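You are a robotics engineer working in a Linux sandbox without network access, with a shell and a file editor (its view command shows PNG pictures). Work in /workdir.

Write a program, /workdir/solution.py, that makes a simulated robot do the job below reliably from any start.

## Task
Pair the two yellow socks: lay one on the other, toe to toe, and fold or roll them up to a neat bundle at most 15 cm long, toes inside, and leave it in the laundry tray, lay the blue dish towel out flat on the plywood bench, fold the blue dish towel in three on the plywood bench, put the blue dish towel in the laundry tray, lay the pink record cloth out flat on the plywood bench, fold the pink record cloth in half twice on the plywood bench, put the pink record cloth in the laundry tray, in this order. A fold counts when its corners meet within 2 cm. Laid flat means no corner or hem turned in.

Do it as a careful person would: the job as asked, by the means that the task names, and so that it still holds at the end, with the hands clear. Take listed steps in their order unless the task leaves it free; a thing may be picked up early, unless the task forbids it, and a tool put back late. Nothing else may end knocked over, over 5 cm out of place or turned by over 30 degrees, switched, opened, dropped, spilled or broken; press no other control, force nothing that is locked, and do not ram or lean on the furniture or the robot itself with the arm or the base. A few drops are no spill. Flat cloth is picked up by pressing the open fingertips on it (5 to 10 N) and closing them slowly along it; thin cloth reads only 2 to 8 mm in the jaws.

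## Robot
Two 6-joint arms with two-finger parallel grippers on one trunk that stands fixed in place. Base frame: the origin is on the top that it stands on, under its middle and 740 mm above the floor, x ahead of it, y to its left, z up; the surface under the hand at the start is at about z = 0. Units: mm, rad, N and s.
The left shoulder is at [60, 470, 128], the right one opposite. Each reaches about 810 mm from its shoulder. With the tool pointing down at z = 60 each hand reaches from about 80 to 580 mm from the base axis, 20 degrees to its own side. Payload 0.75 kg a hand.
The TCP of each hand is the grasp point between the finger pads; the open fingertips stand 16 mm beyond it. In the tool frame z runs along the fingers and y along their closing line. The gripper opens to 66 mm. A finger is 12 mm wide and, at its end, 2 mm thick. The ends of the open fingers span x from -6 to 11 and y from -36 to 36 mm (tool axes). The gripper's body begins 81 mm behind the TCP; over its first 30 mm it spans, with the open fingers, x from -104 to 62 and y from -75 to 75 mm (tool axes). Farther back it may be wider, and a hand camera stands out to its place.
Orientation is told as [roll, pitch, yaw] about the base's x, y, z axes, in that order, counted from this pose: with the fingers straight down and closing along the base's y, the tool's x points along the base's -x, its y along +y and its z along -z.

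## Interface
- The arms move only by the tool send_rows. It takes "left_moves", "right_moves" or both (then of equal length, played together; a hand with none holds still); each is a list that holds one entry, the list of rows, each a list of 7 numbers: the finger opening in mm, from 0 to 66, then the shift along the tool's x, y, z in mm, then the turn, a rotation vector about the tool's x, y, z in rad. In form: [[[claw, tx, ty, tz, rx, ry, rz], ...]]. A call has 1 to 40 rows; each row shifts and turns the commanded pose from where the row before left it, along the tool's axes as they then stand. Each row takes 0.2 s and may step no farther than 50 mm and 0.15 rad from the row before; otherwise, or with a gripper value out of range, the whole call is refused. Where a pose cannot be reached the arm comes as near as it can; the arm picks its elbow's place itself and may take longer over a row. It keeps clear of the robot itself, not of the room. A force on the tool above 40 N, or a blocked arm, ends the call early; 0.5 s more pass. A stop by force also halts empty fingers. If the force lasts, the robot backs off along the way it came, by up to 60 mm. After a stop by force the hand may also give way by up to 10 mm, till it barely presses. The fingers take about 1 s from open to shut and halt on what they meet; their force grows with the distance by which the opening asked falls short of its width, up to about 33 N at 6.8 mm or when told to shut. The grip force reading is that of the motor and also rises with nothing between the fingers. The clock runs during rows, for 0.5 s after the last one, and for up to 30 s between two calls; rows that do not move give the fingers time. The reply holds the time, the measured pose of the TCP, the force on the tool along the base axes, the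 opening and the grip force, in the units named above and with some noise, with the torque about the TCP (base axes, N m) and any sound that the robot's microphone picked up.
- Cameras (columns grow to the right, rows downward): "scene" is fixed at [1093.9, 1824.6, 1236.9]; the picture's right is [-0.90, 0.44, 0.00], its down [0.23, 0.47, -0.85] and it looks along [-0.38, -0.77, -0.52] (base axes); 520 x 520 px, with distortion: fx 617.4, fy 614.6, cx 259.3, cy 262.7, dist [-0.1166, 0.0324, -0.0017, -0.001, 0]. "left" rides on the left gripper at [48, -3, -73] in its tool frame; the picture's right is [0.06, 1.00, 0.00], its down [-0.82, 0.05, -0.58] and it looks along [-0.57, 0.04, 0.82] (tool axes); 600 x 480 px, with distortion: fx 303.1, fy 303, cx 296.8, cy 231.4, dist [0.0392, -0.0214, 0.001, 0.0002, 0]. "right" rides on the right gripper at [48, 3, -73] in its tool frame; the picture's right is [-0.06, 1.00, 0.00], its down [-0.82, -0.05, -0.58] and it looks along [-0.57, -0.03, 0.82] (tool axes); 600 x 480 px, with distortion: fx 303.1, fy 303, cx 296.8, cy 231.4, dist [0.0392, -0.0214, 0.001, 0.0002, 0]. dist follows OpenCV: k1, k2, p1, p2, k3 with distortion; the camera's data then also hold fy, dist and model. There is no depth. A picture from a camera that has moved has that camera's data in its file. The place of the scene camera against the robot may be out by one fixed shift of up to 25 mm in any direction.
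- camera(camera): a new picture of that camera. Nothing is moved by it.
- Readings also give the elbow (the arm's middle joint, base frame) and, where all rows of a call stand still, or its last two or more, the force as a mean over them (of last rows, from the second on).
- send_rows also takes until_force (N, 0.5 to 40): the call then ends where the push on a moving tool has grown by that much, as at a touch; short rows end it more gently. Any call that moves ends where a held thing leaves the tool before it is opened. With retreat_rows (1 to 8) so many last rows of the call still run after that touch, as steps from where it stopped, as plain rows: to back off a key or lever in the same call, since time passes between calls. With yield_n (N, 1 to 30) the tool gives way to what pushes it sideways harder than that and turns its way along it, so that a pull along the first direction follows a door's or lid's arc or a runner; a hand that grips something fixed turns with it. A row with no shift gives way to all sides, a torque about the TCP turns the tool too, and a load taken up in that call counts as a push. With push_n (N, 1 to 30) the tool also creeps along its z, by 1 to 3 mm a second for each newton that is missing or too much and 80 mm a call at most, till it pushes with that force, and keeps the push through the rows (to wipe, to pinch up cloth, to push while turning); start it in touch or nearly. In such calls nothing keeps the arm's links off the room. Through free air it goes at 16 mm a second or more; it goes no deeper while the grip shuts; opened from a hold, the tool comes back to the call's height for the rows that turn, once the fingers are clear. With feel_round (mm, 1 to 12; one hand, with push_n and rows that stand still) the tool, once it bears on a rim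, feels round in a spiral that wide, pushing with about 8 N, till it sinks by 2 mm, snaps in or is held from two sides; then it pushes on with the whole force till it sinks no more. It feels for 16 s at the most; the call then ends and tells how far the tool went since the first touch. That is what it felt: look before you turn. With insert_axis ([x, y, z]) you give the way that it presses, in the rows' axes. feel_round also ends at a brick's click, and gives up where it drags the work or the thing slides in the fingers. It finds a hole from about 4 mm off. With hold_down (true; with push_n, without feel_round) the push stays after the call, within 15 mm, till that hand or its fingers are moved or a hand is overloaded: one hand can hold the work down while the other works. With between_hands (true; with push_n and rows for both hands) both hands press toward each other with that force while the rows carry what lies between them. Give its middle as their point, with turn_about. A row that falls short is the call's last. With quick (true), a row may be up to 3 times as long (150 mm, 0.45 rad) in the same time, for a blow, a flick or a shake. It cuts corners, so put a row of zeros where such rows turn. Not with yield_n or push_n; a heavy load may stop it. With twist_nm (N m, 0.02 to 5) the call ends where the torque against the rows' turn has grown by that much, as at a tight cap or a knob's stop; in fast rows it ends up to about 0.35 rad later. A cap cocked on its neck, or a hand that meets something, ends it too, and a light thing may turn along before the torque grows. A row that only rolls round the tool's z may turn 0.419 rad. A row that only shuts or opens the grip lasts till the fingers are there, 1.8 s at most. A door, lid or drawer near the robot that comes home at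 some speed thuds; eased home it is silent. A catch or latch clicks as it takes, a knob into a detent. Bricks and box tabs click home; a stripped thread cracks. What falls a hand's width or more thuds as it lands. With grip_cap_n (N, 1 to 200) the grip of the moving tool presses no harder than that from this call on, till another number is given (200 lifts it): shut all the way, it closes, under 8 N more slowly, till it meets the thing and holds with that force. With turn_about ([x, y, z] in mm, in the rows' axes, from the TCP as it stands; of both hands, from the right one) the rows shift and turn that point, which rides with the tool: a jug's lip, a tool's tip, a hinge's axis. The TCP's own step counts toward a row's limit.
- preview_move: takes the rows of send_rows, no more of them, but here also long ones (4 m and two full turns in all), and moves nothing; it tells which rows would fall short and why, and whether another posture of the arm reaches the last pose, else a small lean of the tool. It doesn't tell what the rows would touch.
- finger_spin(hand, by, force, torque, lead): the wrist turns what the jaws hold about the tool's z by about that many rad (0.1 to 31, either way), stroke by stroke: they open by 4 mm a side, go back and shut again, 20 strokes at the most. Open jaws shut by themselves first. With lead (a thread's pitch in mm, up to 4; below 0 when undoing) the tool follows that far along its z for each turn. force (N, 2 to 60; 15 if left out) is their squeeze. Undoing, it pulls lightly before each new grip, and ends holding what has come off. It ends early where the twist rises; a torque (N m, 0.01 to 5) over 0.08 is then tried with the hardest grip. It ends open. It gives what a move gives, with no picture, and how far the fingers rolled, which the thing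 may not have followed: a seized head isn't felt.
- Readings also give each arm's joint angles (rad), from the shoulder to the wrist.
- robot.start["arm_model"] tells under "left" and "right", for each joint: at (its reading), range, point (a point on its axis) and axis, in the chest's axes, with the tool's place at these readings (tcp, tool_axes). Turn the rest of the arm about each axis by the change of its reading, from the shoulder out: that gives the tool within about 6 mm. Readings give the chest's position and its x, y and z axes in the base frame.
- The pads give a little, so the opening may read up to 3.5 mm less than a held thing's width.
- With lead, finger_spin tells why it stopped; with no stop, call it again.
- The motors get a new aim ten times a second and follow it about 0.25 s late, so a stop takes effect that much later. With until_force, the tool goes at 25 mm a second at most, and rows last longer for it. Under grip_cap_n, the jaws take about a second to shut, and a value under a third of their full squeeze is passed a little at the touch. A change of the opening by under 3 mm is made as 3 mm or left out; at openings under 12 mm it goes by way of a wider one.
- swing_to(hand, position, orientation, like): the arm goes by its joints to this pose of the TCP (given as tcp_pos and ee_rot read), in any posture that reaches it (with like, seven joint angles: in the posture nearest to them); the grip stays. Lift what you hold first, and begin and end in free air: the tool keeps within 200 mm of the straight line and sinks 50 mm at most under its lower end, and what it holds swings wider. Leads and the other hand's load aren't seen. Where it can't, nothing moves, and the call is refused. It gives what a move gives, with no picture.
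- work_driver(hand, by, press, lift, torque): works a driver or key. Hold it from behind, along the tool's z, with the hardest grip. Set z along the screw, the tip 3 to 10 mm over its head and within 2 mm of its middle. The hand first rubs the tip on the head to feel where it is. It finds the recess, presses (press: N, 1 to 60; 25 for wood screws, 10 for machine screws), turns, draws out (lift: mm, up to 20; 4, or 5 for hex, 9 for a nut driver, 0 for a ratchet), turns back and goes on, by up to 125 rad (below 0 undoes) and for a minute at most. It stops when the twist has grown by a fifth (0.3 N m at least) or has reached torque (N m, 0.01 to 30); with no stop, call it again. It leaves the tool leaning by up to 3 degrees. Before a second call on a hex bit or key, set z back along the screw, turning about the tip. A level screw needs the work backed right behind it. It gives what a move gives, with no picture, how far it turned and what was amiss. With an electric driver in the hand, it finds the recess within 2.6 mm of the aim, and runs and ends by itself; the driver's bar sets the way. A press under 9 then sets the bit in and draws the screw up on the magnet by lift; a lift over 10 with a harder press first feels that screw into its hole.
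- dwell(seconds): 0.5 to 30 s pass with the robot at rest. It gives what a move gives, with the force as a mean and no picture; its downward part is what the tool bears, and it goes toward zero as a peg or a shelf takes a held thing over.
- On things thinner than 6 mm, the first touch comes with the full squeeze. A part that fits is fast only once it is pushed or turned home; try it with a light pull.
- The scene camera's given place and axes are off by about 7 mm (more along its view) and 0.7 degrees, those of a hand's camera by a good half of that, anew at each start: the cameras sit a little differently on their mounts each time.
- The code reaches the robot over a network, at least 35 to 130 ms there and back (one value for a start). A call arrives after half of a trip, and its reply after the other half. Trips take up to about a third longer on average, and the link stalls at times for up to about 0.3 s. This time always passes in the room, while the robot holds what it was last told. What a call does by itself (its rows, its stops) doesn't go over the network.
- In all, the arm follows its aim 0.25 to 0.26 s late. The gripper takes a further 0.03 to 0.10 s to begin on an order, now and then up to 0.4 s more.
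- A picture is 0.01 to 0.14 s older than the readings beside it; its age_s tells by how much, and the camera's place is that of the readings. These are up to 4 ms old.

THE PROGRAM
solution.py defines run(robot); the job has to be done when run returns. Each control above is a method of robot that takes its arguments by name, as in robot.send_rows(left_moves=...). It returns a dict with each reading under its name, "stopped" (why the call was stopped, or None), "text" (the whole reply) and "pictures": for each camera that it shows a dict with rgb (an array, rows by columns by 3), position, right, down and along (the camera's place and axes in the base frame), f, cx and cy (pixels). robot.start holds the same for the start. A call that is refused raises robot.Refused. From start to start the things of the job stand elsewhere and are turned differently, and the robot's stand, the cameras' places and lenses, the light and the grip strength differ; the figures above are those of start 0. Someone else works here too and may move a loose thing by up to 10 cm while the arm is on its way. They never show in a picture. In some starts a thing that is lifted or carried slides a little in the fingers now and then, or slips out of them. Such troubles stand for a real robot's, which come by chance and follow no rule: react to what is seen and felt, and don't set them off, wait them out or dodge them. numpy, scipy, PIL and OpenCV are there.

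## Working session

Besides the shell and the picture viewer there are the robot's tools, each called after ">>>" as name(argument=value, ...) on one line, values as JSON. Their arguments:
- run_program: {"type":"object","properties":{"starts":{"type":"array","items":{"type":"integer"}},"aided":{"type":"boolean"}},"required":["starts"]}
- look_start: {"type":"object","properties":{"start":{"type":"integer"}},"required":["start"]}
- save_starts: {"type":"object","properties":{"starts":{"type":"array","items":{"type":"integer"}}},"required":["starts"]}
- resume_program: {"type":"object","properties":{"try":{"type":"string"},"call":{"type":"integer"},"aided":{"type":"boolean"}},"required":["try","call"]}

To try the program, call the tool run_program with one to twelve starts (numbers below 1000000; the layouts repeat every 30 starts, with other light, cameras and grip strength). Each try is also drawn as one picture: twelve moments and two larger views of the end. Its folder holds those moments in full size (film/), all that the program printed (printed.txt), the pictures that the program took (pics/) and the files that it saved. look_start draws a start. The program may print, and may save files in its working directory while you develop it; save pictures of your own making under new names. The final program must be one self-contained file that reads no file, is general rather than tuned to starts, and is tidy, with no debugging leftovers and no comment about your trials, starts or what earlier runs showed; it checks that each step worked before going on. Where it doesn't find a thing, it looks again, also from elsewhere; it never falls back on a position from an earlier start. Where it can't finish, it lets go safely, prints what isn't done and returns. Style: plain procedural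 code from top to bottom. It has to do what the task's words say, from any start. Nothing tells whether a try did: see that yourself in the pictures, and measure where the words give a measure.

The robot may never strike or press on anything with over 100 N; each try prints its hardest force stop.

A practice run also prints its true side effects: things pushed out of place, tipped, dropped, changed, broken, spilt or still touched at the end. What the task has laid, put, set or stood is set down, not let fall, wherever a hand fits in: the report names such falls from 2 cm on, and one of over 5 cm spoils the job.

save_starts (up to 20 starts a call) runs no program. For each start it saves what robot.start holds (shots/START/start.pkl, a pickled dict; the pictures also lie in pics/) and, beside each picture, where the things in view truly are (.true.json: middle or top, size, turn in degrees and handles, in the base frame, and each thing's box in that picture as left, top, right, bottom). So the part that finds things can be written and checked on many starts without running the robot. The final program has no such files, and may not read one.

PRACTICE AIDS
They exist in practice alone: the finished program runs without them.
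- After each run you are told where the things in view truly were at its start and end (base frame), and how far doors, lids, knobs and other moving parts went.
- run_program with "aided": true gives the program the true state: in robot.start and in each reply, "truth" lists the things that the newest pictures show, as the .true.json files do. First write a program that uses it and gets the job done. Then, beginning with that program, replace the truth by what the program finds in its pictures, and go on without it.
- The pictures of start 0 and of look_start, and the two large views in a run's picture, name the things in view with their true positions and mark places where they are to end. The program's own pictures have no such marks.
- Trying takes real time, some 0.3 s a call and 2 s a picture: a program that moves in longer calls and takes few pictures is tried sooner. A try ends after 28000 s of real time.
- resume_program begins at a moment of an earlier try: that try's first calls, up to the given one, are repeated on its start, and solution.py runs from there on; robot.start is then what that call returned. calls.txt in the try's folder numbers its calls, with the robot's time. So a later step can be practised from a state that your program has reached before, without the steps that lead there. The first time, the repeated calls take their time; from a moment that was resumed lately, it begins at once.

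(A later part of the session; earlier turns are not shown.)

>>> run_program(starts=[1092,1093,1095,1097,1099,1101,1102,1103,1104,1106,1108,1109], aided=true)

```text
start 1092: the program ran to its end; ended at 760 s after 555 calls; force stops 0; side effects: none; picture: runs/045_start1092/film.png
truly, at the start (base frame, mm): wash tray top [473.0, 428.0, 4.0], turned 81.0 degrees; yellow sock middle [315.0, 44.0, 3.0], its own corners (two of the hem, then the upper outer ends) [[406.0, -118.0, 6.0], [236.0, 15.0, 2.0], [277.0, 235.0, 3.0], [350.0, 216.0, 6.0]], the middle of its top edge [334.0, 20.0, 2.0], 100% lying open; yellow sock middle [190.0, 164.0, 14.0], its own corners (two of the hem, then the upper outer ends) [[139.0, 182.0, 8.0], [245.0, 149.0, 1.0], [253.0, 198.0, 2.0], [253.0, 135.0, 13.0]], the middle of its top edge [161.0, 148.0, 22.0], 38% lying open; blue dish towel middle [588.0, -308.0, 20.0], its own corners [[504.0, -436.0, 1.0], [505.0, -330.0, 1.0], [524.0, -198.0, 1.0], [713.0, -245.0, 1.0]], 26% lying open; plywood bench top [310.0, 50.0, 0.0], turned 90.0 degrees; pink record cloth middle [371.0, -327.0, 19.0], its own corners [[425.0, -409.0, 1.0], [389.0, -344.0, 1.0], [380.0, -206.0, 1.0], [395.0, -341.0, 47.0]], 25% lying open; laundry tray middle [473.0, 428.0, 18.0], turned 81.0 degrees
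truly, at the end (base frame, mm): wash tray top [475.0, 430.0, 4.0], turned 81.0 degrees; yellow sock middle [591.0, 494.0, 20.0], its own corners (two of the hem, then the upper outer ends) [[587.0, 451.0, 18.0], [540.0, 439.0, 14.0], [569.0, 483.0, 46.0], [592.0, 521.0, 47.0]], the middle of its top edge [625.0, 480.0, 12.0], 31% lying open; yellow sock middle [575.0, 494.0, 23.0], its own corners (two of the hem, then the upper outer ends) [[574.0, 437.0, 25.0], [528.0, 464.0, 32.0], [561.0, 461.0, 46.0], [597.0, 450.0, 38.0]], the middle of its top edge [609.0, 498.0, 12.0], 30% lying open; blue dish towel middle [417.0, 12.0, 4.0], its own corners [[499.0, 120.0, 3.0], [584.0, -102.0, 29.0], [204.0, -92.0, 7.0], [276.0, 152.0, 20.0]], 79% lying open; plywood bench top [310.0, 50.0, 0.0], turned 90.0 degrees; pink record cloth middle [294.0, -425.0, 20.0], its own corners [[323.0, -484.0, 1.0], [362.0, -417.0, 1.0], [351.0, -331.0, 5.0], [267.0, -449.0, 61.0]], 23% lying open; laundry tray middle [475.0, 430.0, 18.0], turned 81.0 degrees
truly, parts that move: teal mailer left inner wall turns from 90 (shut) to 0 (open) degrees: 0 at the start, 0 to 0 on the way, 0 at the end
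crashed, see log

start 1093: the program ran to its end; ended at 760 s after 531 calls; force stops 0; side effects: wash dish is still touched; picture: runs/045_start1093/film.png
truly, at the start (base frame, mm): wash tray top [415.0, 445.0, 4.0], turned 80.0 degrees; yellow sock middle [365.0, 35.0, 3.0], its own corners (two of the hem, then the upper outer ends) [[277.0, 198.0, 6.0], [445.0, 62.0, 2.0], [399.0, -157.0, 3.0], [327.0, -137.0, 7.0]], the middle of its top edge [347.0, 59.0, 2.0], 100% lying open; yellow sock middle [205.0, 112.0, 13.0], its own corners (two of the hem, then the upper outer ends) [[155.0, 134.0, 7.0], [259.0, 93.0, 1.0], [270.0, 142.0, 2.0], [266.0, 78.0, 12.0]], the middle of its top edge [175.0, 99.0, 22.0], 38% lying open; blue dish towel middle [578.0, -303.0, 24.0], its own corners [[550.0, -447.0, 1.0], [510.0, -336.0, 1.0], [518.0, -180.0, 1.0], [544.0, -315.0, 45.0]], 21% lying open; plywood bench top [310.0, 50.0, 0.0], turned 90.0 degrees; pink record cloth middle [357.0, -270.0, 18.0], its own corners [[412.0, -351.0, 1.0], [387.0, -287.0, 1.0], [376.0, -149.0, 7.0], [377.0, -267.0, 34.0]], 27% lying open; laundry tray middle [415.0, 445.0, 18.0], turned 80.0 degrees; teal mailer left inner wall middle [300.0, -428.0, -168.0], turned to 0.0 degrees (shut 90.0, open 0.0)
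truly, at the end (base frame, mm): wash tray top [423.0, 443.0, 4.0], turned 82.0 degrees; yellow sock middle [526.0, 503.0, 15.0], its own corners (two of the hem, then the upper outer ends) [[448.0, 481.0, 12.0], [539.0, 543.0, 5.0], [565.0, 509.0, 5.0], [520.0, 470.0, 9.0]], the middle of its top edge [501.0, 500.0, 13.0], 45% lying open; yellow sock middle [518.0, 512.0, 42.0], its own corners (two of the hem, then the upper outer ends) [[495.0, 508.0, 32.0], [550.0, 541.0, 18.0], [505.0, 552.0, 9.0], [567.0, 549.0, 24.0]], the middle of its top edge [517.0, 491.0, 28.0], 30% lying open; blue dish towel middle [386.0, -140.0, 11.0], its own corners [[368.0, -299.0, 4.0], [467.0, -328.0, 1.0], [417.0, -1.0, 3.0], [202.0, -8.0, 20.0]], 52% lying open; plywood bench top [310.0, 50.0, 0.0], turned 90.0 degrees; pink record cloth middle [280.0, -430.0, 20.0], its own corners [[284.0, -468.0, 1.0], [335.0, -439.0, 1.0], [357.0, -397.0, 1.0], [293.0, -384.0, 35.0]], 20% lying open; teal mailer left inner wall middle [300.0, -428.0, -168.0], turned to 0.0 degrees (shut 90.0, open 0.0); small white button middle [365.0, -275.0, -297.0], turned 90.0 degrees; small green button middle [365.0, -340.0, -297.0], turned 90.0 degrees; stick parts board middle [300.0, -340.0, -308.0], turned 90.0 degrees; laundry tray middle [423.0, 443.0, 18.0], turned 82.0 degrees
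truly, parts that move: teal mailer left inner wall turns from 90 (shut) to 0 (open) degrees: 0 at the start, 0 to 0 on the way, 0 at the end
crashed, see log

start 1095: the program ran to its end; ended at 761 s after 568 calls; force stops 6, the hardest at 56 N; side effects: none; picture: runs/045_start1095/film.png
truly, at the start (base frame, mm): wash tray top [471.0, 410.0, 4.0], turned 96.0 degrees; yellow sock middle [315.0, 28.0, 3.0], its own corners (two of the hem, then the upper outer ends) [[408.0, 189.0, 6.0], [236.0, 57.0, 1.0], [275.0, -163.0, 3.0], [348.0, -146.0, 6.0]], the middle of its top edge [334.0, 51.0, 2.0], 100% lying open; yellow sock middle [226.0, 124.0, 14.0], its own corners (two of the hem, then the upper outer ends) [[171.0, 129.0, 8.0], [283.0, 123.0, 2.0], [278.0, 172.0, 2.0], [293.0, 112.0, 15.0]], the middle of its top edge [201.0, 101.0, 22.0], 39% lying open; blue dish towel middle [576.0, -294.0, 26.0], its own corners [[541.0, -440.0, 1.0], [510.0, -328.0, 1.0], [514.0, -169.0, 1.0], [659.0, -270.0, 35.0]], 21% lying open; plywood bench top [310.0, 50.0, 0.0], turned 90.0 degrees; pink record cloth middle [379.0, -312.0, 16.0], its own corners [[421.0, -404.0, 1.0], [397.0, -329.0, 1.0], [453.0, -212.0, 1.0], [387.0, -332.0, 23.0]], 29% lying open; laundry tray middle [471.0, 410.0, 18.0], turned 96.0 degrees
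truly, at the end (base frame, mm): wash tray top [477.0, 417.0, 4.0], turned 97.0 degrees; yellow sock middle [562.0, 512.0, 17.0], its own corners (two of the hem, then the upper outer ends) [[542.0, 505.0, 5.0], [522.0, 512.0, 11.0], [573.0, 452.0, 6.0], [601.0, 506.0, 7.0]], the middle of its top edge [580.0, 564.0, 14.0], 38% lying open; yellow sock middle [556.0, 500.0, 39.0], its own corners (two of the hem, then the upper outer ends) [[537.0, 503.0, 14.0], [573.0, 532.0, 28.0], [530.0, 535.0, 32.0], [576.0, 550.0, 44.0]], the middle of its top edge [561.0, 487.0, 24.0], 30% lying open; blue dish towel middle [258.0, 32.0, 4.0], its own corners [[290.0, 179.0, 8.0], [121.0, -26.0, 9.0], [221.0, -120.0, 1.0], [400.0, 82.0, 1.0]], 38% lying open; plywood bench top [310.0, 50.0, 0.0], turned 90.0 degrees; pink record cloth middle [305.0, -435.0, 20.0], its own corners [[351.0, -488.0, 1.0], [368.0, -448.0, 1.0], [401.0, -420.0, 1.0], [310.0, -446.0, 67.0]], 21% lying open; laundry tray middle [477.0, 417.0, 18.0], turned 97.0 degrees
crashed, see log

start 1097: the program ran to its end; ended at 762 s after 551 calls; force stops 0; side effects: none; picture: runs/045_start1097/film.png
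truly, at the start (base frame, mm): wash tray top [468.0, 443.0, 4.0], turned 93.0 degrees; yellow sock middle [525.0, 30.0, 3.0], its own corners (two of the hem, then the upper outer ends) [[600.0, -140.0, 6.0], [443.0, 9.0, 2.0], [504.0, 224.0, 3.0], [575.0, 199.0, 6.0]], the middle of its top edge [541.0, 5.0, 2.0], 100% lying open; yellow sock middle [197.0, 210.0, 14.0], its own corners (two of the hem, then the upper outer ends) [[157.0, 248.0, 8.0], [240.0, 173.0, 1.0], [268.0, 215.0, 2.0], [241.0, 157.0, 13.0]], the middle of its top edge [163.0, 208.0, 22.0], 38% lying open; blue dish towel middle [582.0, -310.0, 22.0], its own corners [[515.0, -436.0, 5.0], [494.0, -341.0, 1.0], [530.0, -189.0, 1.0], [620.0, -286.0, 58.0]], 22% lying open; plywood bench top [310.0, 50.0, 0.0], turned 90.0 degrees; pink record cloth middle [364.0, -304.0, 16.0], its own corners [[441.0, -351.0, 2.0], [386.0, -320.0, 1.0], [351.0, -151.0, 1.0], [409.0, -333.0, 28.0]], 32% lying open; laundry tray middle [468.0, 443.0, 18.0], turned 93.0 degrees
truly, at the end (base frame, mm): wash tray top [479.0, 442.0, 4.0], turned 96.0 degrees; yellow sock middle [543.0, 537.0, 16.0], its own corners (two of the hem, then the upper outer ends) [[615.0, 518.0, 9.0], [521.0, 519.0, 25.0], [484.0, 548.0, 5.0], [533.0, 526.0, 5.0]], the middle of its top edge [586.0, 541.0, 41.0], 37% lying open; yellow sock middle [558.0, 545.0, 44.0], its own corners (two of the hem, then the upper outer ends) [[522.0, 527.0, 40.0], [607.0, 564.0, 30.0], [577.0, 576.0, 16.0], [623.0, 569.0, 30.0]], the middle of its top edge [544.0, 527.0, 48.0], 29% lying open; blue dish towel middle [270.0, 19.0, 6.0], its own corners [[422.0, -103.0, 1.0], [384.0, 164.0, 1.0], [256.0, 162.0, 5.0], [291.0, -106.0, 9.0]],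 57% lying open; plywood bench top [310.0, 50.0, 0.0], turned 90.0 degrees; pink record cloth middle [302.0, -423.0, 17.0], its own corners [[364.0, -485.0, 8.0], [318.0, -453.0, 1.0], [384.0, -390.0, 1.0], [310.0, -456.0, 51.0]], 24% lying open; laundry tray middle [479.0, 442.0, 18.0], turned 96.0 degrees
crashed, see log

start 1099: the program ran to its end; ended at 763 s after 570 calls; force stops 0; side effects: wash dish is still touched; picture: runs/045_start1099/film.png
truly, at the start (base frame, mm): wash tray top [462.0, 408.0, 4.0], turned 95.0 degrees; yellow sock middle [527.0, 29.0, 3.0], its own corners (two of the hem, then the upper outer ends) [[638.0, -120.0, 6.0], [452.0, -11.0, 2.0], [463.0, 213.0, 3.0], [538.0, 204.0, 6.0]], the middle of its top edge [548.0, 8.0, 2.0], 100% lying open; yellow sock middle [206.0, 152.0, 14.0], its own corners (two of the hem, then the upper outer ends) [[162.0, 185.0, 7.0], [254.0, 121.0, 1.0], [276.0, 167.0, 2.0], [257.0, 106.0, 13.0]], the middle of its top edge [173.0, 145.0, 22.0], 38% lying open; blue dish towel middle [578.0, -303.0, 24.0], its own corners [[550.0, -447.0, 1.0], [510.0, -336.0, 1.0], [518.0, -180.0, 1.0], [544.0, -315.0, 45.0]], 21% lying open; plywood bench top [310.0, 50.0, 0.0], turned 90.0 degrees; pink record cloth middle [307.0, -266.0, 15.0], its own corners [[351.0, -353.0, 1.0], [331.0, -291.0, 1.0], [347.0, -161.0, 1.0], [329.0, -275.0, 33.0]], 29% lying open; laundry tray middle [462.0, 408.0, 18.0], turned 95.0 degrees; teal mailer left inner wall middle [300.0, -428.0, -168.0], turned to 0.0 degrees (shut 90.0, open 0.0)
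truly, at the end (base frame, mm): wash tray top [462.0, 408.0, 4.0], turned 95.0 degrees; yellow sock middle [528.0, 504.0, 15.0], its own corners (two of the hem, then the upper outer ends) [[584.0, 518.0, 5.0], [523.0, 464.0, 5.0], [488.0, 486.0, 6.0], [533.0, 517.0, 5.0]], the middle of its top edge [554.0, 519.0, 14.0], 39% lying open; yellow sock middle [544.0, 513.0, 38.0], its own corners (two of the hem, then the upper outer ends) [[494.0, 503.0, 33.0], [583.0, 531.0, 24.0], [554.0, 527.0, 13.0], [590.0, 556.0, 17.0]], the middle of its top edge [536.0, 487.0, 39.0], 28% lying open; blue dish towel middle [395.0, 20.0, 5.0], its own corners [[586.0, 171.0, 5.0], [592.0, -90.0, 10.0], [233.0, -125.0, 24.0], [227.0, 123.0, 49.0]], 90% lying open; plywood bench top [310.0, 50.0, 0.0], turned 90.0 degrees; pink record cloth middle [292.0, -438.0, 16.0], its own corners [[328.0, -477.0, 1.0], [323.0, -457.0, 1.0], [346.0, -419.0, 1.0], [322.0, -438.0, 42.0]], 22% lying open; laundry tray middle [462.0, 408.0, 18.0], turned 95.0 degrees; teal mailer left inner wall middle [300.0, -428.0, -168.0], turned to 0.0 degrees (shut 90.0, open 0.0); arcade stick case middle [45.0, -310.0, -273.0], turned 90.0 degrees; stick parts board middle [300.0, -340.0, -308.0], turned 90.0 degrees
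truly, parts that move: teal mailer left inner wall turns from 90 (shut) to 0 (open) degrees: 0 at the start, 0 to 0 on the way, 0 at the end
crashed, see log

start 1101: the program ran to its end; ended at 761 s after 538 calls; force stops 1, the hardest at 40 N; side effects: wash dish is still touched; picture: runs/045_start1101/film.png
truly, at the start (base frame, mm): wash tray top [445.0, 440.0, 4.0], turned 84.0 degrees; yellow sock middle [266.0, 6.0, 3.0], its own corners (two of the hem, then the upper outer ends) [[377.0, -144.0, 6.0], [191.0, -33.0, 2.0], [204.0, 191.0, 3.0], [279.0, 181.0, 6.0]], the middle of its top edge [288.0, -16.0, 2.0], 100% lying open; yellow sock middle [121.0, 193.0, 14.0], its own corners (two of the hem, then the upper outer ends) [[66.0, 196.0, 8.0], [178.0, 194.0, 1.0], [171.0, 244.0, 2.0], [189.0, 183.0, 13.0]], the middle of its top edge [97.0, 170.0, 22.0], 38% lying open; blue dish towel middle [528.0, -303.0, 24.0], its own corners [[500.0, -447.0, 1.0], [460.0, -336.0, 1.0], [468.0, -180.0, 1.0], [494.0, -315.0, 45.0]], 21% lying open; plywood bench top [260.0, 50.0, 0.0], turned 90.0 degrees; pink record cloth middle [314.0, -231.0, 18.0], its own corners [[343.0, -325.0, 1.0], [326.0, -236.0, 1.0], [379.0, -152.0, 1.0], [326.0, -293.0, 26.0]], 24% lying open; laundry tray middle [445.0, 440.0, 18.0], turned 84.0 degrees
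truly, at the end (base frame, mm): wash tray top [469.0, 435.0, 4.0], turned 85.0 degrees; yellow sock middle [564.0, 519.0, 18.0], its own corners (two of the hem, then the upper outer ends) [[615.0, 535.0, 5.0], [553.0, 508.0, 17.0], [498.0, 493.0, 6.0], [535.0, 540.0, 5.0]], the middle of its top edge [580.0, 539.0, 19.0], 32% lying open; yellow sock middle [570.0, 516.0, 50.0], its own corners (two of the hem, then the upper outer ends) [[560.0, 506.0, 31.0], [580.0, 546.0, 26.0], [528.0, 541.0, 38.0], [584.0, 564.0, 22.0]], the middle of its top edge [573.0, 488.0, 49.0], 26% lying open; blue dish towel middle [272.0, -43.0, 16.0], its own corners [[237.0, 82.0, 1.0], [336.0, 114.0, 29.0], [364.0, -168.0, 1.0], [258.0, -219.0, 4.0]], 42% lying open; plywood bench top [260.0, 50.0, 0.0], turned 90.0 degrees; pink record cloth middle [299.0, -418.0, 19.0], its own corners [[332.0, -492.0, 1.0], [335.0, -452.0, 1.0], [323.0, -375.0, 1.0], [311.0, -465.0, 24.0]], 20% lying open; laundry tray middle [469.0, 435.0, 18.0], turned 85.0 degrees; teal mailer left inner wall middle [250.0, -428.0, -168.0], turned to 0.0 degrees (shut 90.0, open 0.0); stick parts board middle [250.0, -340.0, -308.0], turned 90.0 degrees; arcade stick case middle [-5.0, -310.0, -273.0], turned 90.0 degrees
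truly, parts that move: teal mailer left inner wall turns from 90 (shut) to 0 (open) degrees: 0 at the start, 0 to 0 on the way, 0 at the end
crashed, see log

start 1102: the program ran to its end; ended at 744 s after 525 calls; force stops 0; side effects: none; picture: runs/045_start1102/film.png
truly, at the start (base frame, mm): wash tray top [435.0, 430.0, 4.0], turned 77.0 degrees; yellow sock middle [525.0, 21.0, 3.0], its own corners (two of the hem, then the upper outer ends) [[431.0, 181.0, 7.0], [603.0, 53.0, 2.0], [568.0, -169.0, 3.0], [494.0, -152.0, 6.0]], the middle of its top edge [505.0, 45.0, 2.0], 100% lying open; yellow sock middle [140.0, 174.0, 14.0], its own corners (two of the hem, then the upper outer ends) [[94.0, 205.0, 8.0], [189.0, 146.0, 1.0], [209.0, 192.0, 2.0], [193.0, 130.0, 13.0]], the middle of its top edge [107.0, 167.0, 22.0], 37% lying open; blue dish towel middle [528.0, -303.0, 24.0], its own corners [[500.0, -447.0, 1.0], [460.0, -336.0, 1.0], [468.0, -180.0, 1.0], [494.0, -315.0, 45.0]], 21% lying open; plywood bench top [260.0, 50.0, 0.0], turned 90.0 degrees; pink record cloth middle [315.0, -281.0, 19.0], its own corners [[367.0, -358.0, 1.0], [343.0, -295.0, 1.0], [357.0, -159.0, 1.0], [374.0, -300.0, 13.0]], 26% lying open; laundry tray middle [435.0, 430.0, 18.0], turned 77.0 degrees
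truly, at the end (base frame, mm): wash tray top [429.0, 423.0, 4.0], turned 78.0 degrees; yellow sock middle [514.0, 485.0, 19.0], its own corners (two of the hem, then the upper outer ends) [[466.0, 468.0, 10.0], [542.0, 467.0, 35.0], [558.0, 514.0, 5.0], [505.0, 487.0, 5.0]], the middle of its top edge [499.0, 468.0, 31.0], 28% lying open; yellow sock middle [527.0, 492.0, 41.0], its own corners (two of the hem, then the upper outer ends) [[449.0, 491.0, 30.0], [567.0, 519.0, 15.0], [528.0, 519.0, 17.0], [578.0, 529.0, 16.0]], the middle of its top edge [529.0, 463.0, 47.0], 35% lying open; blue dish towel middle [354.0, 469.0, 29.0], its own corners [[310.0, 429.0, 5.0], [390.0, 433.0, 5.0], [265.0, 456.0, 16.0], [391.0, 427.0, 55.0]], 16% lying open; pink record cloth middle [476.0, 319.0, 8.0], its own corners [[410.0, 273.0, 14.0], [406.0, 268.0, 16.0], [403.0, 268.0, 16.0], [411.0, 275.0, 16.0]], 27% lying open; laundry tray middle [429.0, 423.0, 18.0], turned 78.0 degrees
truly, parts that move: teal mailer left front ear turns from 90 (shut) to 0 (open) degrees: -0 at the start, -0 to -0 on the way, -0 at the end; teal mailer left outer wall turns from 90 (shut) to 0 (open) degrees: -0 at the start, -0 to -0 on the way, -0 at the end

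start 1103: the program ran to its end; ended at 761 s after 534 calls; force stops 0; side effects: none; picture: runs/045_start1103/film.png
truly, at the start (base frame, mm): wash tray top [449.0, 439.0, 4.0], turned 98.0 degrees; yellow sock middle [575.0, 41.0, 3.0], its own corners (two of the hem, then the upper outer ends) [[501.0, -129.0, 7.0], [657.0, 21.0, 2.0], [594.0, 235.0, 3.0], [523.0, 209.0, 6.0]], the middle of its top edge [559.0, 16.0, 2.0], 100% lying open; yellow sock middle [183.0, 191.0, 14.0], its own corners (two of the hem, then the upper outer ends) [[129.0, 206.0, 8.0], [238.0, 180.0, 1.0], [243.0, 229.0, 2.0], [247.0, 166.0, 13.0]], the middle of its top edge [154.0, 173.0, 22.0], 38% lying open; blue dish towel middle [582.0, -306.0, 23.0], its own corners [[550.0, -433.0, 2.0], [505.0, -336.0, 12.0], [489.0, -195.0, 1.0], [660.0, -260.0, 1.0]], 21% lying open; plywood bench top [310.0, 50.0, 0.0], turned 90.0 degrees; pink record cloth middle [388.0, -286.0, 17.0], its own corners [[437.0, -369.0, 1.0], [398.0, -297.0, 1.0], [430.0, -176.0, 1.0], [417.0, -322.0, 28.0]], 27% lying open; laundry tray middle [449.0, 439.0, 18.0], turned 98.0 degrees; teal mailer left inner wall middle [300.0, -428.0, -168.0], turned to 0.0 degrees (shut 90.0, open 0.0)
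truly, at the end (base frame, mm): wash tray top [448.0, 422.0, 4.0], turned 96.0 degrees; yellow sock middle [497.0, 511.0, 18.0], its own corners (two of the hem, then the upper outer ends) [[475.0, 456.0, 8.0], [555.0, 550.0, 5.0], [484.0, 530.0, 5.0], [445.0, 501.0, 6.0]], the middle of its top edge [506.0, 488.0, 35.0], 33% lying open; yellow sock middle [525.0, 513.0, 43.0], its own corners (two of the hem, then the upper outer ends) [[505.0, 500.0, 40.0], [549.0, 543.0, 16.0], [502.0, 553.0, 33.0], [558.0, 552.0, 10.0]], the middle of its top edge [518.0, 501.0, 39.0], 28% lying open; blue dish towel middle [354.0, 434.0, 28.0], its own corners [[396.0, 413.0, 5.0], [319.0, 382.0, 5.0], [279.0, 393.0, 34.0], [378.0, 475.0, 5.0]], 18% lying open; plywood bench top [310.0, 50.0, 0.0], turned 90.0 degrees; pink record cloth middle [404.0, -148.0, 8.0], its own corners [[369.0, -75.0, 13.0], [356.0, -103.0, 25.0], [356.0, -76.0, 13.0], [377.0, -64.0, 17.0]], 26% lying open
truly, parts that move: teal mailer left inner wall turns from 90 (shut) to 0 (open) degrees: 0 at the start, 0 to 0 on the way, 0 at the end; teal mailer left wall top turns from 90 (shut) to 0 (open) degrees: 0 at the start, 0 to 0 on the way, 0 at the end; teal mailer left front ear turns from 90 (shut) to 0 (open) degrees: -0 at the start, -0 to -0 on the way, -0 at the end; teal mailer left outer wall turns from 90 (shut) to 0 (open) degrees: -0 at the start, -0 to -0 on the way, -0 at the end
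crashed, see log

start 1104: the program ran to its end; ended at 761 s after 565 calls; force stops 0; side effects: none; picture: runs/045_start1104/film.png
truly, at the start (base frame, mm): wash tray top [467.0, 403.0, 4.0], turned 89.0 degrees; yellow sock middle [315.0, 38.0, 3.0], its own corners (two of the hem, then the upper outer ends) [[400.0, -127.0, 6.0], [235.0, 12.0, 2.0], [283.0, 230.0, 2.0], [356.0, 209.0, 6.0]], the middle of its top edge [333.0, 14.0, 2.0], 100% lying open; yellow sock middle [200.0, 207.0, 14.0], its own corners (two of the hem, then the upper outer ends) [[145.0, 205.0, 8.0], [257.0, 213.0, 1.0], [246.0, 262.0, 2.0], [269.0, 202.0, 13.0]], the middle of its top edge [178.0, 182.0, 22.0], 38% lying open; blue dish towel middle [578.0, -303.0, 24.0], its own corners [[550.0, -447.0, 1.0], [510.0, -336.0, 1.0], [518.0, -180.0, 1.0], [544.0, -315.0, 45.0]], 21% lying open; plywood bench top [310.0, 50.0, 0.0], turned 90.0 degrees; pink record cloth middle [371.0, -254.0, 15.0], its own corners [[425.0, -347.0, 1.0], [395.0, -277.0, 1.0], [401.0, -131.0, 1.0], [366.0, -218.0, 15.0]], 31% lying open; laundry tray middle [467.0, 403.0, 18.0], turned 89.0 degrees
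truly, at the end (base frame, mm): wash tray top [467.0, 403.0, 4.0], turned 89.0 degrees; yellow sock middle [548.0, 489.0, 16.0], its own corners (two of the hem, then the upper outer ends) [[600.0, 499.0, 5.0], [529.0, 470.0, 12.0], [492.0, 517.0, 6.0], [550.0, 492.0, 5.0]], the middle of its top edge [578.0, 502.0, 16.0], 36% lying open; yellow sock middle [553.0, 473.0, 38.0], its own corners (two of the hem, then the upper outer ends) [[533.0, 475.0, 19.0], [573.0, 510.0, 21.0], [525.0, 517.0, 29.0], [577.0, 525.0, 31.0]], the middle of its top edge [560.0, 453.0, 16.0], 31% lying open; blue dish towel middle [376.0, 435.0, 31.0], its own corners [[331.0, 378.0, 11.0], [350.0, 444.0, 9.0], [319.0, 410.0, 5.0], [352.0, 367.0, 26.0]], 16% lying open; plywood bench top [310.0, 50.0, 0.0], turned 90.0 degrees; pink record cloth middle [316.0, 32.0, 2.0], its own corners [[194.0, -105.0, 11.0], [440.0, -86.0, 1.0], [436.0, 166.0, 4.0], [188.0, 153.0, 14.0]], 96% lying open; laundry tray middle [467.0, 403.0, 18.0], turned 89.0 degrees; teal mailer left inner wall middle [300.0, -428.0, -168.0], turned to 0.0 degrees (shut 90.0, open 0.0)
truly, parts that move: teal mailer left inner wall turns from 90 (shut) to 0 (open) degrees: 0 at the start, 0 to 0 on the way, 0 at the end
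crashed, see log

start 1106: the program ran to its end; ended at 564 s after 396 calls; force stops 0; side effects: none; picture: runs/045_start1106/film.png
truly, at the start (base frame, mm): wash tray top [456.0, 415.0, 4.0], turned 92.0 degrees; yellow sock middle [366.0, 18.0, 3.0], its own corners (two of the hem, then the upper outer ends) [[284.0, 183.0, 6.0], [446.0, 42.0, 1.0], [393.0, -175.0, 2.0], [321.0, -152.0, 6.0]], the middle of its top edge [351.0, 44.0, 2.0], 100% lying open; yellow sock middle [202.0, 194.0, 14.0], its own corners (two of the hem, then the upper outer ends) [[147.0, 195.0, 8.0], [259.0, 197.0, 1.0], [251.0, 246.0, 2.0], [270.0, 185.0, 12.0]], the middle of its top edge [179.0, 170.0, 22.0], 38% lying open; blue dish towel middle [583.0, -312.0, 20.0], its own corners [[540.0, -454.0, 1.0], [505.0, -330.0, 1.0], [520.0, -195.0, 1.0], [665.0, -282.0, 1.0]], 23% lying open; plywood bench top [310.0, 50.0, 0.0], turned 90.0 degrees; pink record cloth middle [361.0, -293.0, 16.0], its own corners [[423.0, -377.0, 2.0], [386.0, -320.0, 1.0], [400.0, -164.0, 2.0], [335.0, -338.0, 41.0]], 32% lying open; laundry tray middle [456.0, 415.0, 18.0], turned 92.0 degrees
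truly, at the end (base frame, mm): wash tray top [446.0, 407.0, 4.0], turned 92.0 degrees; yellow sock middle [527.0, 501.0, 14.0], its own corners (two of the hem, then the upper outer ends) [[468.0, 478.0, 6.0], [532.0, 563.0, 5.0], [578.0, 483.0, 6.0], [517.0, 480.0, 5.0]], the middle of its top edge [507.0, 491.0, 19.0], 46% lying open; yellow sock middle [531.0, 504.0, 41.0], its own corners (two of the hem, then the upper outer ends) [[519.0, 499.0, 20.0], [548.0, 539.0, 22.0], [503.0, 543.0, 21.0], [558.0, 550.0, 33.0]], the middle of its top edge [539.0, 480.0, 31.0], 29% lying open; blue dish towel middle [362.0, 443.0, 26.0], its own corners [[364.0, 383.0, 5.0], [405.0, 491.0, 7.0], [349.0, 495.0, 5.0], [359.0, 513.0, 7.0]], 18% lying open; pink record cloth middle [523.0, 322.0, 7.0], its own corners [[466.0, 258.0, 8.0], [469.0, 252.0, 5.0], [469.0, 256.0, 6.0], [465.0, 258.0, 6.0]], 26% lying open; laundry tray middle [446.0, 407.0, 18.0], turned 92.0 degrees
truly, parts that move: teal mailer left inner wall turns from 90 (shut) to 0 (open) degrees: 0 at the start, 0 to 0 on the way, 0 at the end; teal mailer left wall top turns from 90 (shut) to 0 (open) degrees: 0 at the start, 0 to 0 on the way, 0 at the end; teal mailer left front ear turns from 90 (shut) to 0 (open) degrees: -0 at the start, -0 to -0 on the way, -0 at the end; teal mailer left outer wall turns from 90 (shut) to 0 (open) degrees: -0 at the start, -0 to -0 on the way, -0 at the end

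start 1108: the program ran to its end; ended at 515 s after 390 calls; force stops 0; side effects: none; picture: runs/045_start1108/film.png
truly, at the start (base frame, mm): wash tray top [470.0, 443.0, 4.0], turned 87.0 degrees; yellow sock middle [575.0, 40.0, 3.0], its own corners (two of the hem, then the upper outer ends) [[471.0, 193.0, 6.0], [650.0, 76.0, 1.0], [631.0, -147.0, 3.0], [557.0, -136.0, 6.0]], the middle of its top edge [554.0, 62.0, 2.0], 100% lying open; yellow sock middle [224.0, 242.0, 14.0], its own corners (two of the hem, then the upper outer ends) [[174.0, 266.0, 7.0], [277.0, 222.0, 1.0], [289.0, 270.0, 2.0], [283.0, 207.0, 13.0]], the middle of its top edge [193.0, 229.0, 22.0], 38% lying open; blue dish towel middle [578.0, -303.0, 24.0], its own corners [[550.0, -447.0, 1.0], [510.0, -336.0, 1.0], [518.0, -180.0, 1.0], [544.0, -315.0, 45.0]], 21% lying open; plywood bench top [310.0, 50.0, 0.0], turned 90.0 degrees; pink record cloth middle [318.0, -266.0, 15.0], its own corners [[371.0, -352.0, 1.0], [341.0, -286.0, 1.0], [354.0, -131.0, 1.0], [351.0, -263.0, 44.0]], 32% lying open; teal mailer left inner wall middle [300.0, -428.0, -168.0], turned to 0.0 degrees (shut 90.0, open 0.0); laundry tray middle [470.0, 443.0, 18.0], turned 87.0 degrees
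truly, at the end (base frame, mm): wash tray top [463.0, 439.0, 4.0], turned 86.0 degrees; yellow sock middle [534.0, 522.0, 17.0], its own corners (two of the hem, then the upper outer ends) [[512.0, 518.0, 5.0], [572.0, 564.0, 33.0], [530.0, 528.0, 6.0], [510.0, 470.0, 11.0]], the middle of its top edge [528.0, 502.0, 9.0], 37% lying open; yellow sock middle [552.0, 511.0, 41.0], its own corners (two of the hem, then the upper outer ends) [[530.0, 496.0, 25.0], [598.0, 541.0, 25.0], [554.0, 563.0, 29.0], [613.0, 543.0, 24.0]], the middle of its top edge [544.0, 501.0, 40.0], 33% lying open; blue dish towel middle [368.0, 468.0, 31.0], its own corners [[361.0, 394.0, 5.0], [354.0, 489.0, 6.0], [322.0, 433.0, 6.0], [405.0, 422.0, 78.0]], 17% lying open; plywood bench top [310.0, 50.0, 0.0], turned 90.0 degrees; pink record cloth middle [529.0, 344.0, 8.0], its own corners [[464.0, 289.0, 8.0], [464.0, 284.0, 5.0], [465.0, 286.0, 6.0], [464.0, 287.0, 7.0]], 26% lying open; laundry tray middle [463.0, 439.0, 18.0], turned 86.0 degrees; teal mailer left inner wall middle [300.0, -428.0, -168.0], turned to 0.0 degrees (shut 90.0, open 0.0); gear board middle [305.0, 180.0, -311.0], turned 90.0 degrees
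truly, parts that move: teal mailer left inner wall turns from 90 (shut) to 0 (open) degrees: 0 at the start, 0 to 0 on the way, 0 at the end; teal mailer left wall top turns from 90 (shut) to 0 (open) degrees: 0 at the start, 0 to 0 on the way, 0 at the end; teal mailer left front ear turns from 90 (shut) to 0 (open) degrees: -0 at the start, -0 to -0 on the way, -0 at the end; teal mailer left outer wall turns from 90 (shut) to 0 (open) degrees: -0 at the start, -0 to -0 on the way, -0 at the end

start 1109: the program ran to its end; ended at 516 s after 364 calls; force stops 0; side effects: none; picture: runs/045_start1109/film.png
truly, at the start (base frame, mm): wash tray top [494.0, 410.0, 4.0], turned 87.0 degrees; yellow sock middle [365.0, 24.0, 3.0], its own corners (two of the hem, then the upper outer ends) [[292.0, -146.0, 6.0], [447.0, 4.0, 2.0], [384.0, 219.0, 3.0], [313.0, 193.0, 6.0]], the middle of its top edge [349.0, -1.0, 2.0], 100% lying open; yellow sock middle [243.0, 137.0, 14.0], its own corners (two of the hem, then the upper outer ends) [[192.0, 157.0, 8.0], [298.0, 121.0, 1.0], [307.0, 170.0, 2.0], [305.0, 106.0, 13.0]], the middle of its top edge [213.0, 123.0, 22.0], 38% lying open; blue dish towel middle [578.0, -303.0, 24.0], its own corners [[550.0, -447.0, 1.0], [510.0, -336.0, 1.0], [518.0, -180.0, 1.0], [544.0, -315.0, 45.0]], 21% lying open; plywood bench top [310.0, 50.0, 0.0], turned 90.0 degrees; pink record cloth middle [371.0, -287.0, 16.0], its own corners [[423.0, -366.0, 1.0], [390.0, -296.0, 1.0], [423.0, -168.0, 1.0], [390.0, -289.0, 30.0]], 30% lying open; laundry tray middle [494.0, 410.0, 18.0], turned 87.0 degrees
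truly, at the end (base frame, mm): wash tray top [493.0, 397.0, 4.0], turned 86.0 degrees; yellow sock middle [574.0, 470.0, 18.0], its own corners (two of the hem, then the upper outer ends) [[596.0, 426.0, 8.0], [612.0, 501.0, 13.0], [534.0, 483.0, 5.0], [544.0, 437.0, 7.0]], the middle of its top edge [578.0, 433.0, 17.0], 32% lying open; yellow sock middle [589.0, 494.0, 39.0], its own corners (two of the hem, then the upper outer ends) [[566.0, 458.0, 46.0], [612.0, 512.0, 8.0], [576.0, 515.0, 6.0], [625.0, 530.0, 6.0]], the middle of its top edge [586.0, 477.0, 52.0], 31% lying open; blue dish towel middle [384.0, 446.0, 32.0], its own corners [[328.0, 431.0, 14.0], [338.0, 450.0, 9.0], [357.0, 445.0, 11.0], [375.0, 383.0, 25.0]], 16% lying open; plywood bench top [310.0, 50.0, 0.0], turned 90.0 degrees; pink record cloth middle [564.0, 306.0, 7.0], its own corners [[494.0, 259.0, 8.0], [493.0, 250.0, 9.0], [491.0, 254.0, 5.0], [508.0, 255.0, 8.0]], 27% lying open; laundry tray middle [493.0, 397.0, 18.0], turned 86.0 degrees
truly, parts that move: teal mailer left inner wall turns from 90 (shut) to 0 (open) degrees: 0 at the start, 0 to 0 on the way, 0 at the end; teal mailer left wall top turns from 90 (shut) to 0 (open) degrees: 0 at the start, 0 to 0 on the way, 0 at the end; teal mailer left front ear turns from 90 (shut) to 0 (open) degrees: -0 at the start, -0 to -0 on the way, -0 at the end; teal mailer left outer wall turns from 90 (shut) to 0 (open) degrees: -0 at the start, -0 to -0 on the way, -0 at the end
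```

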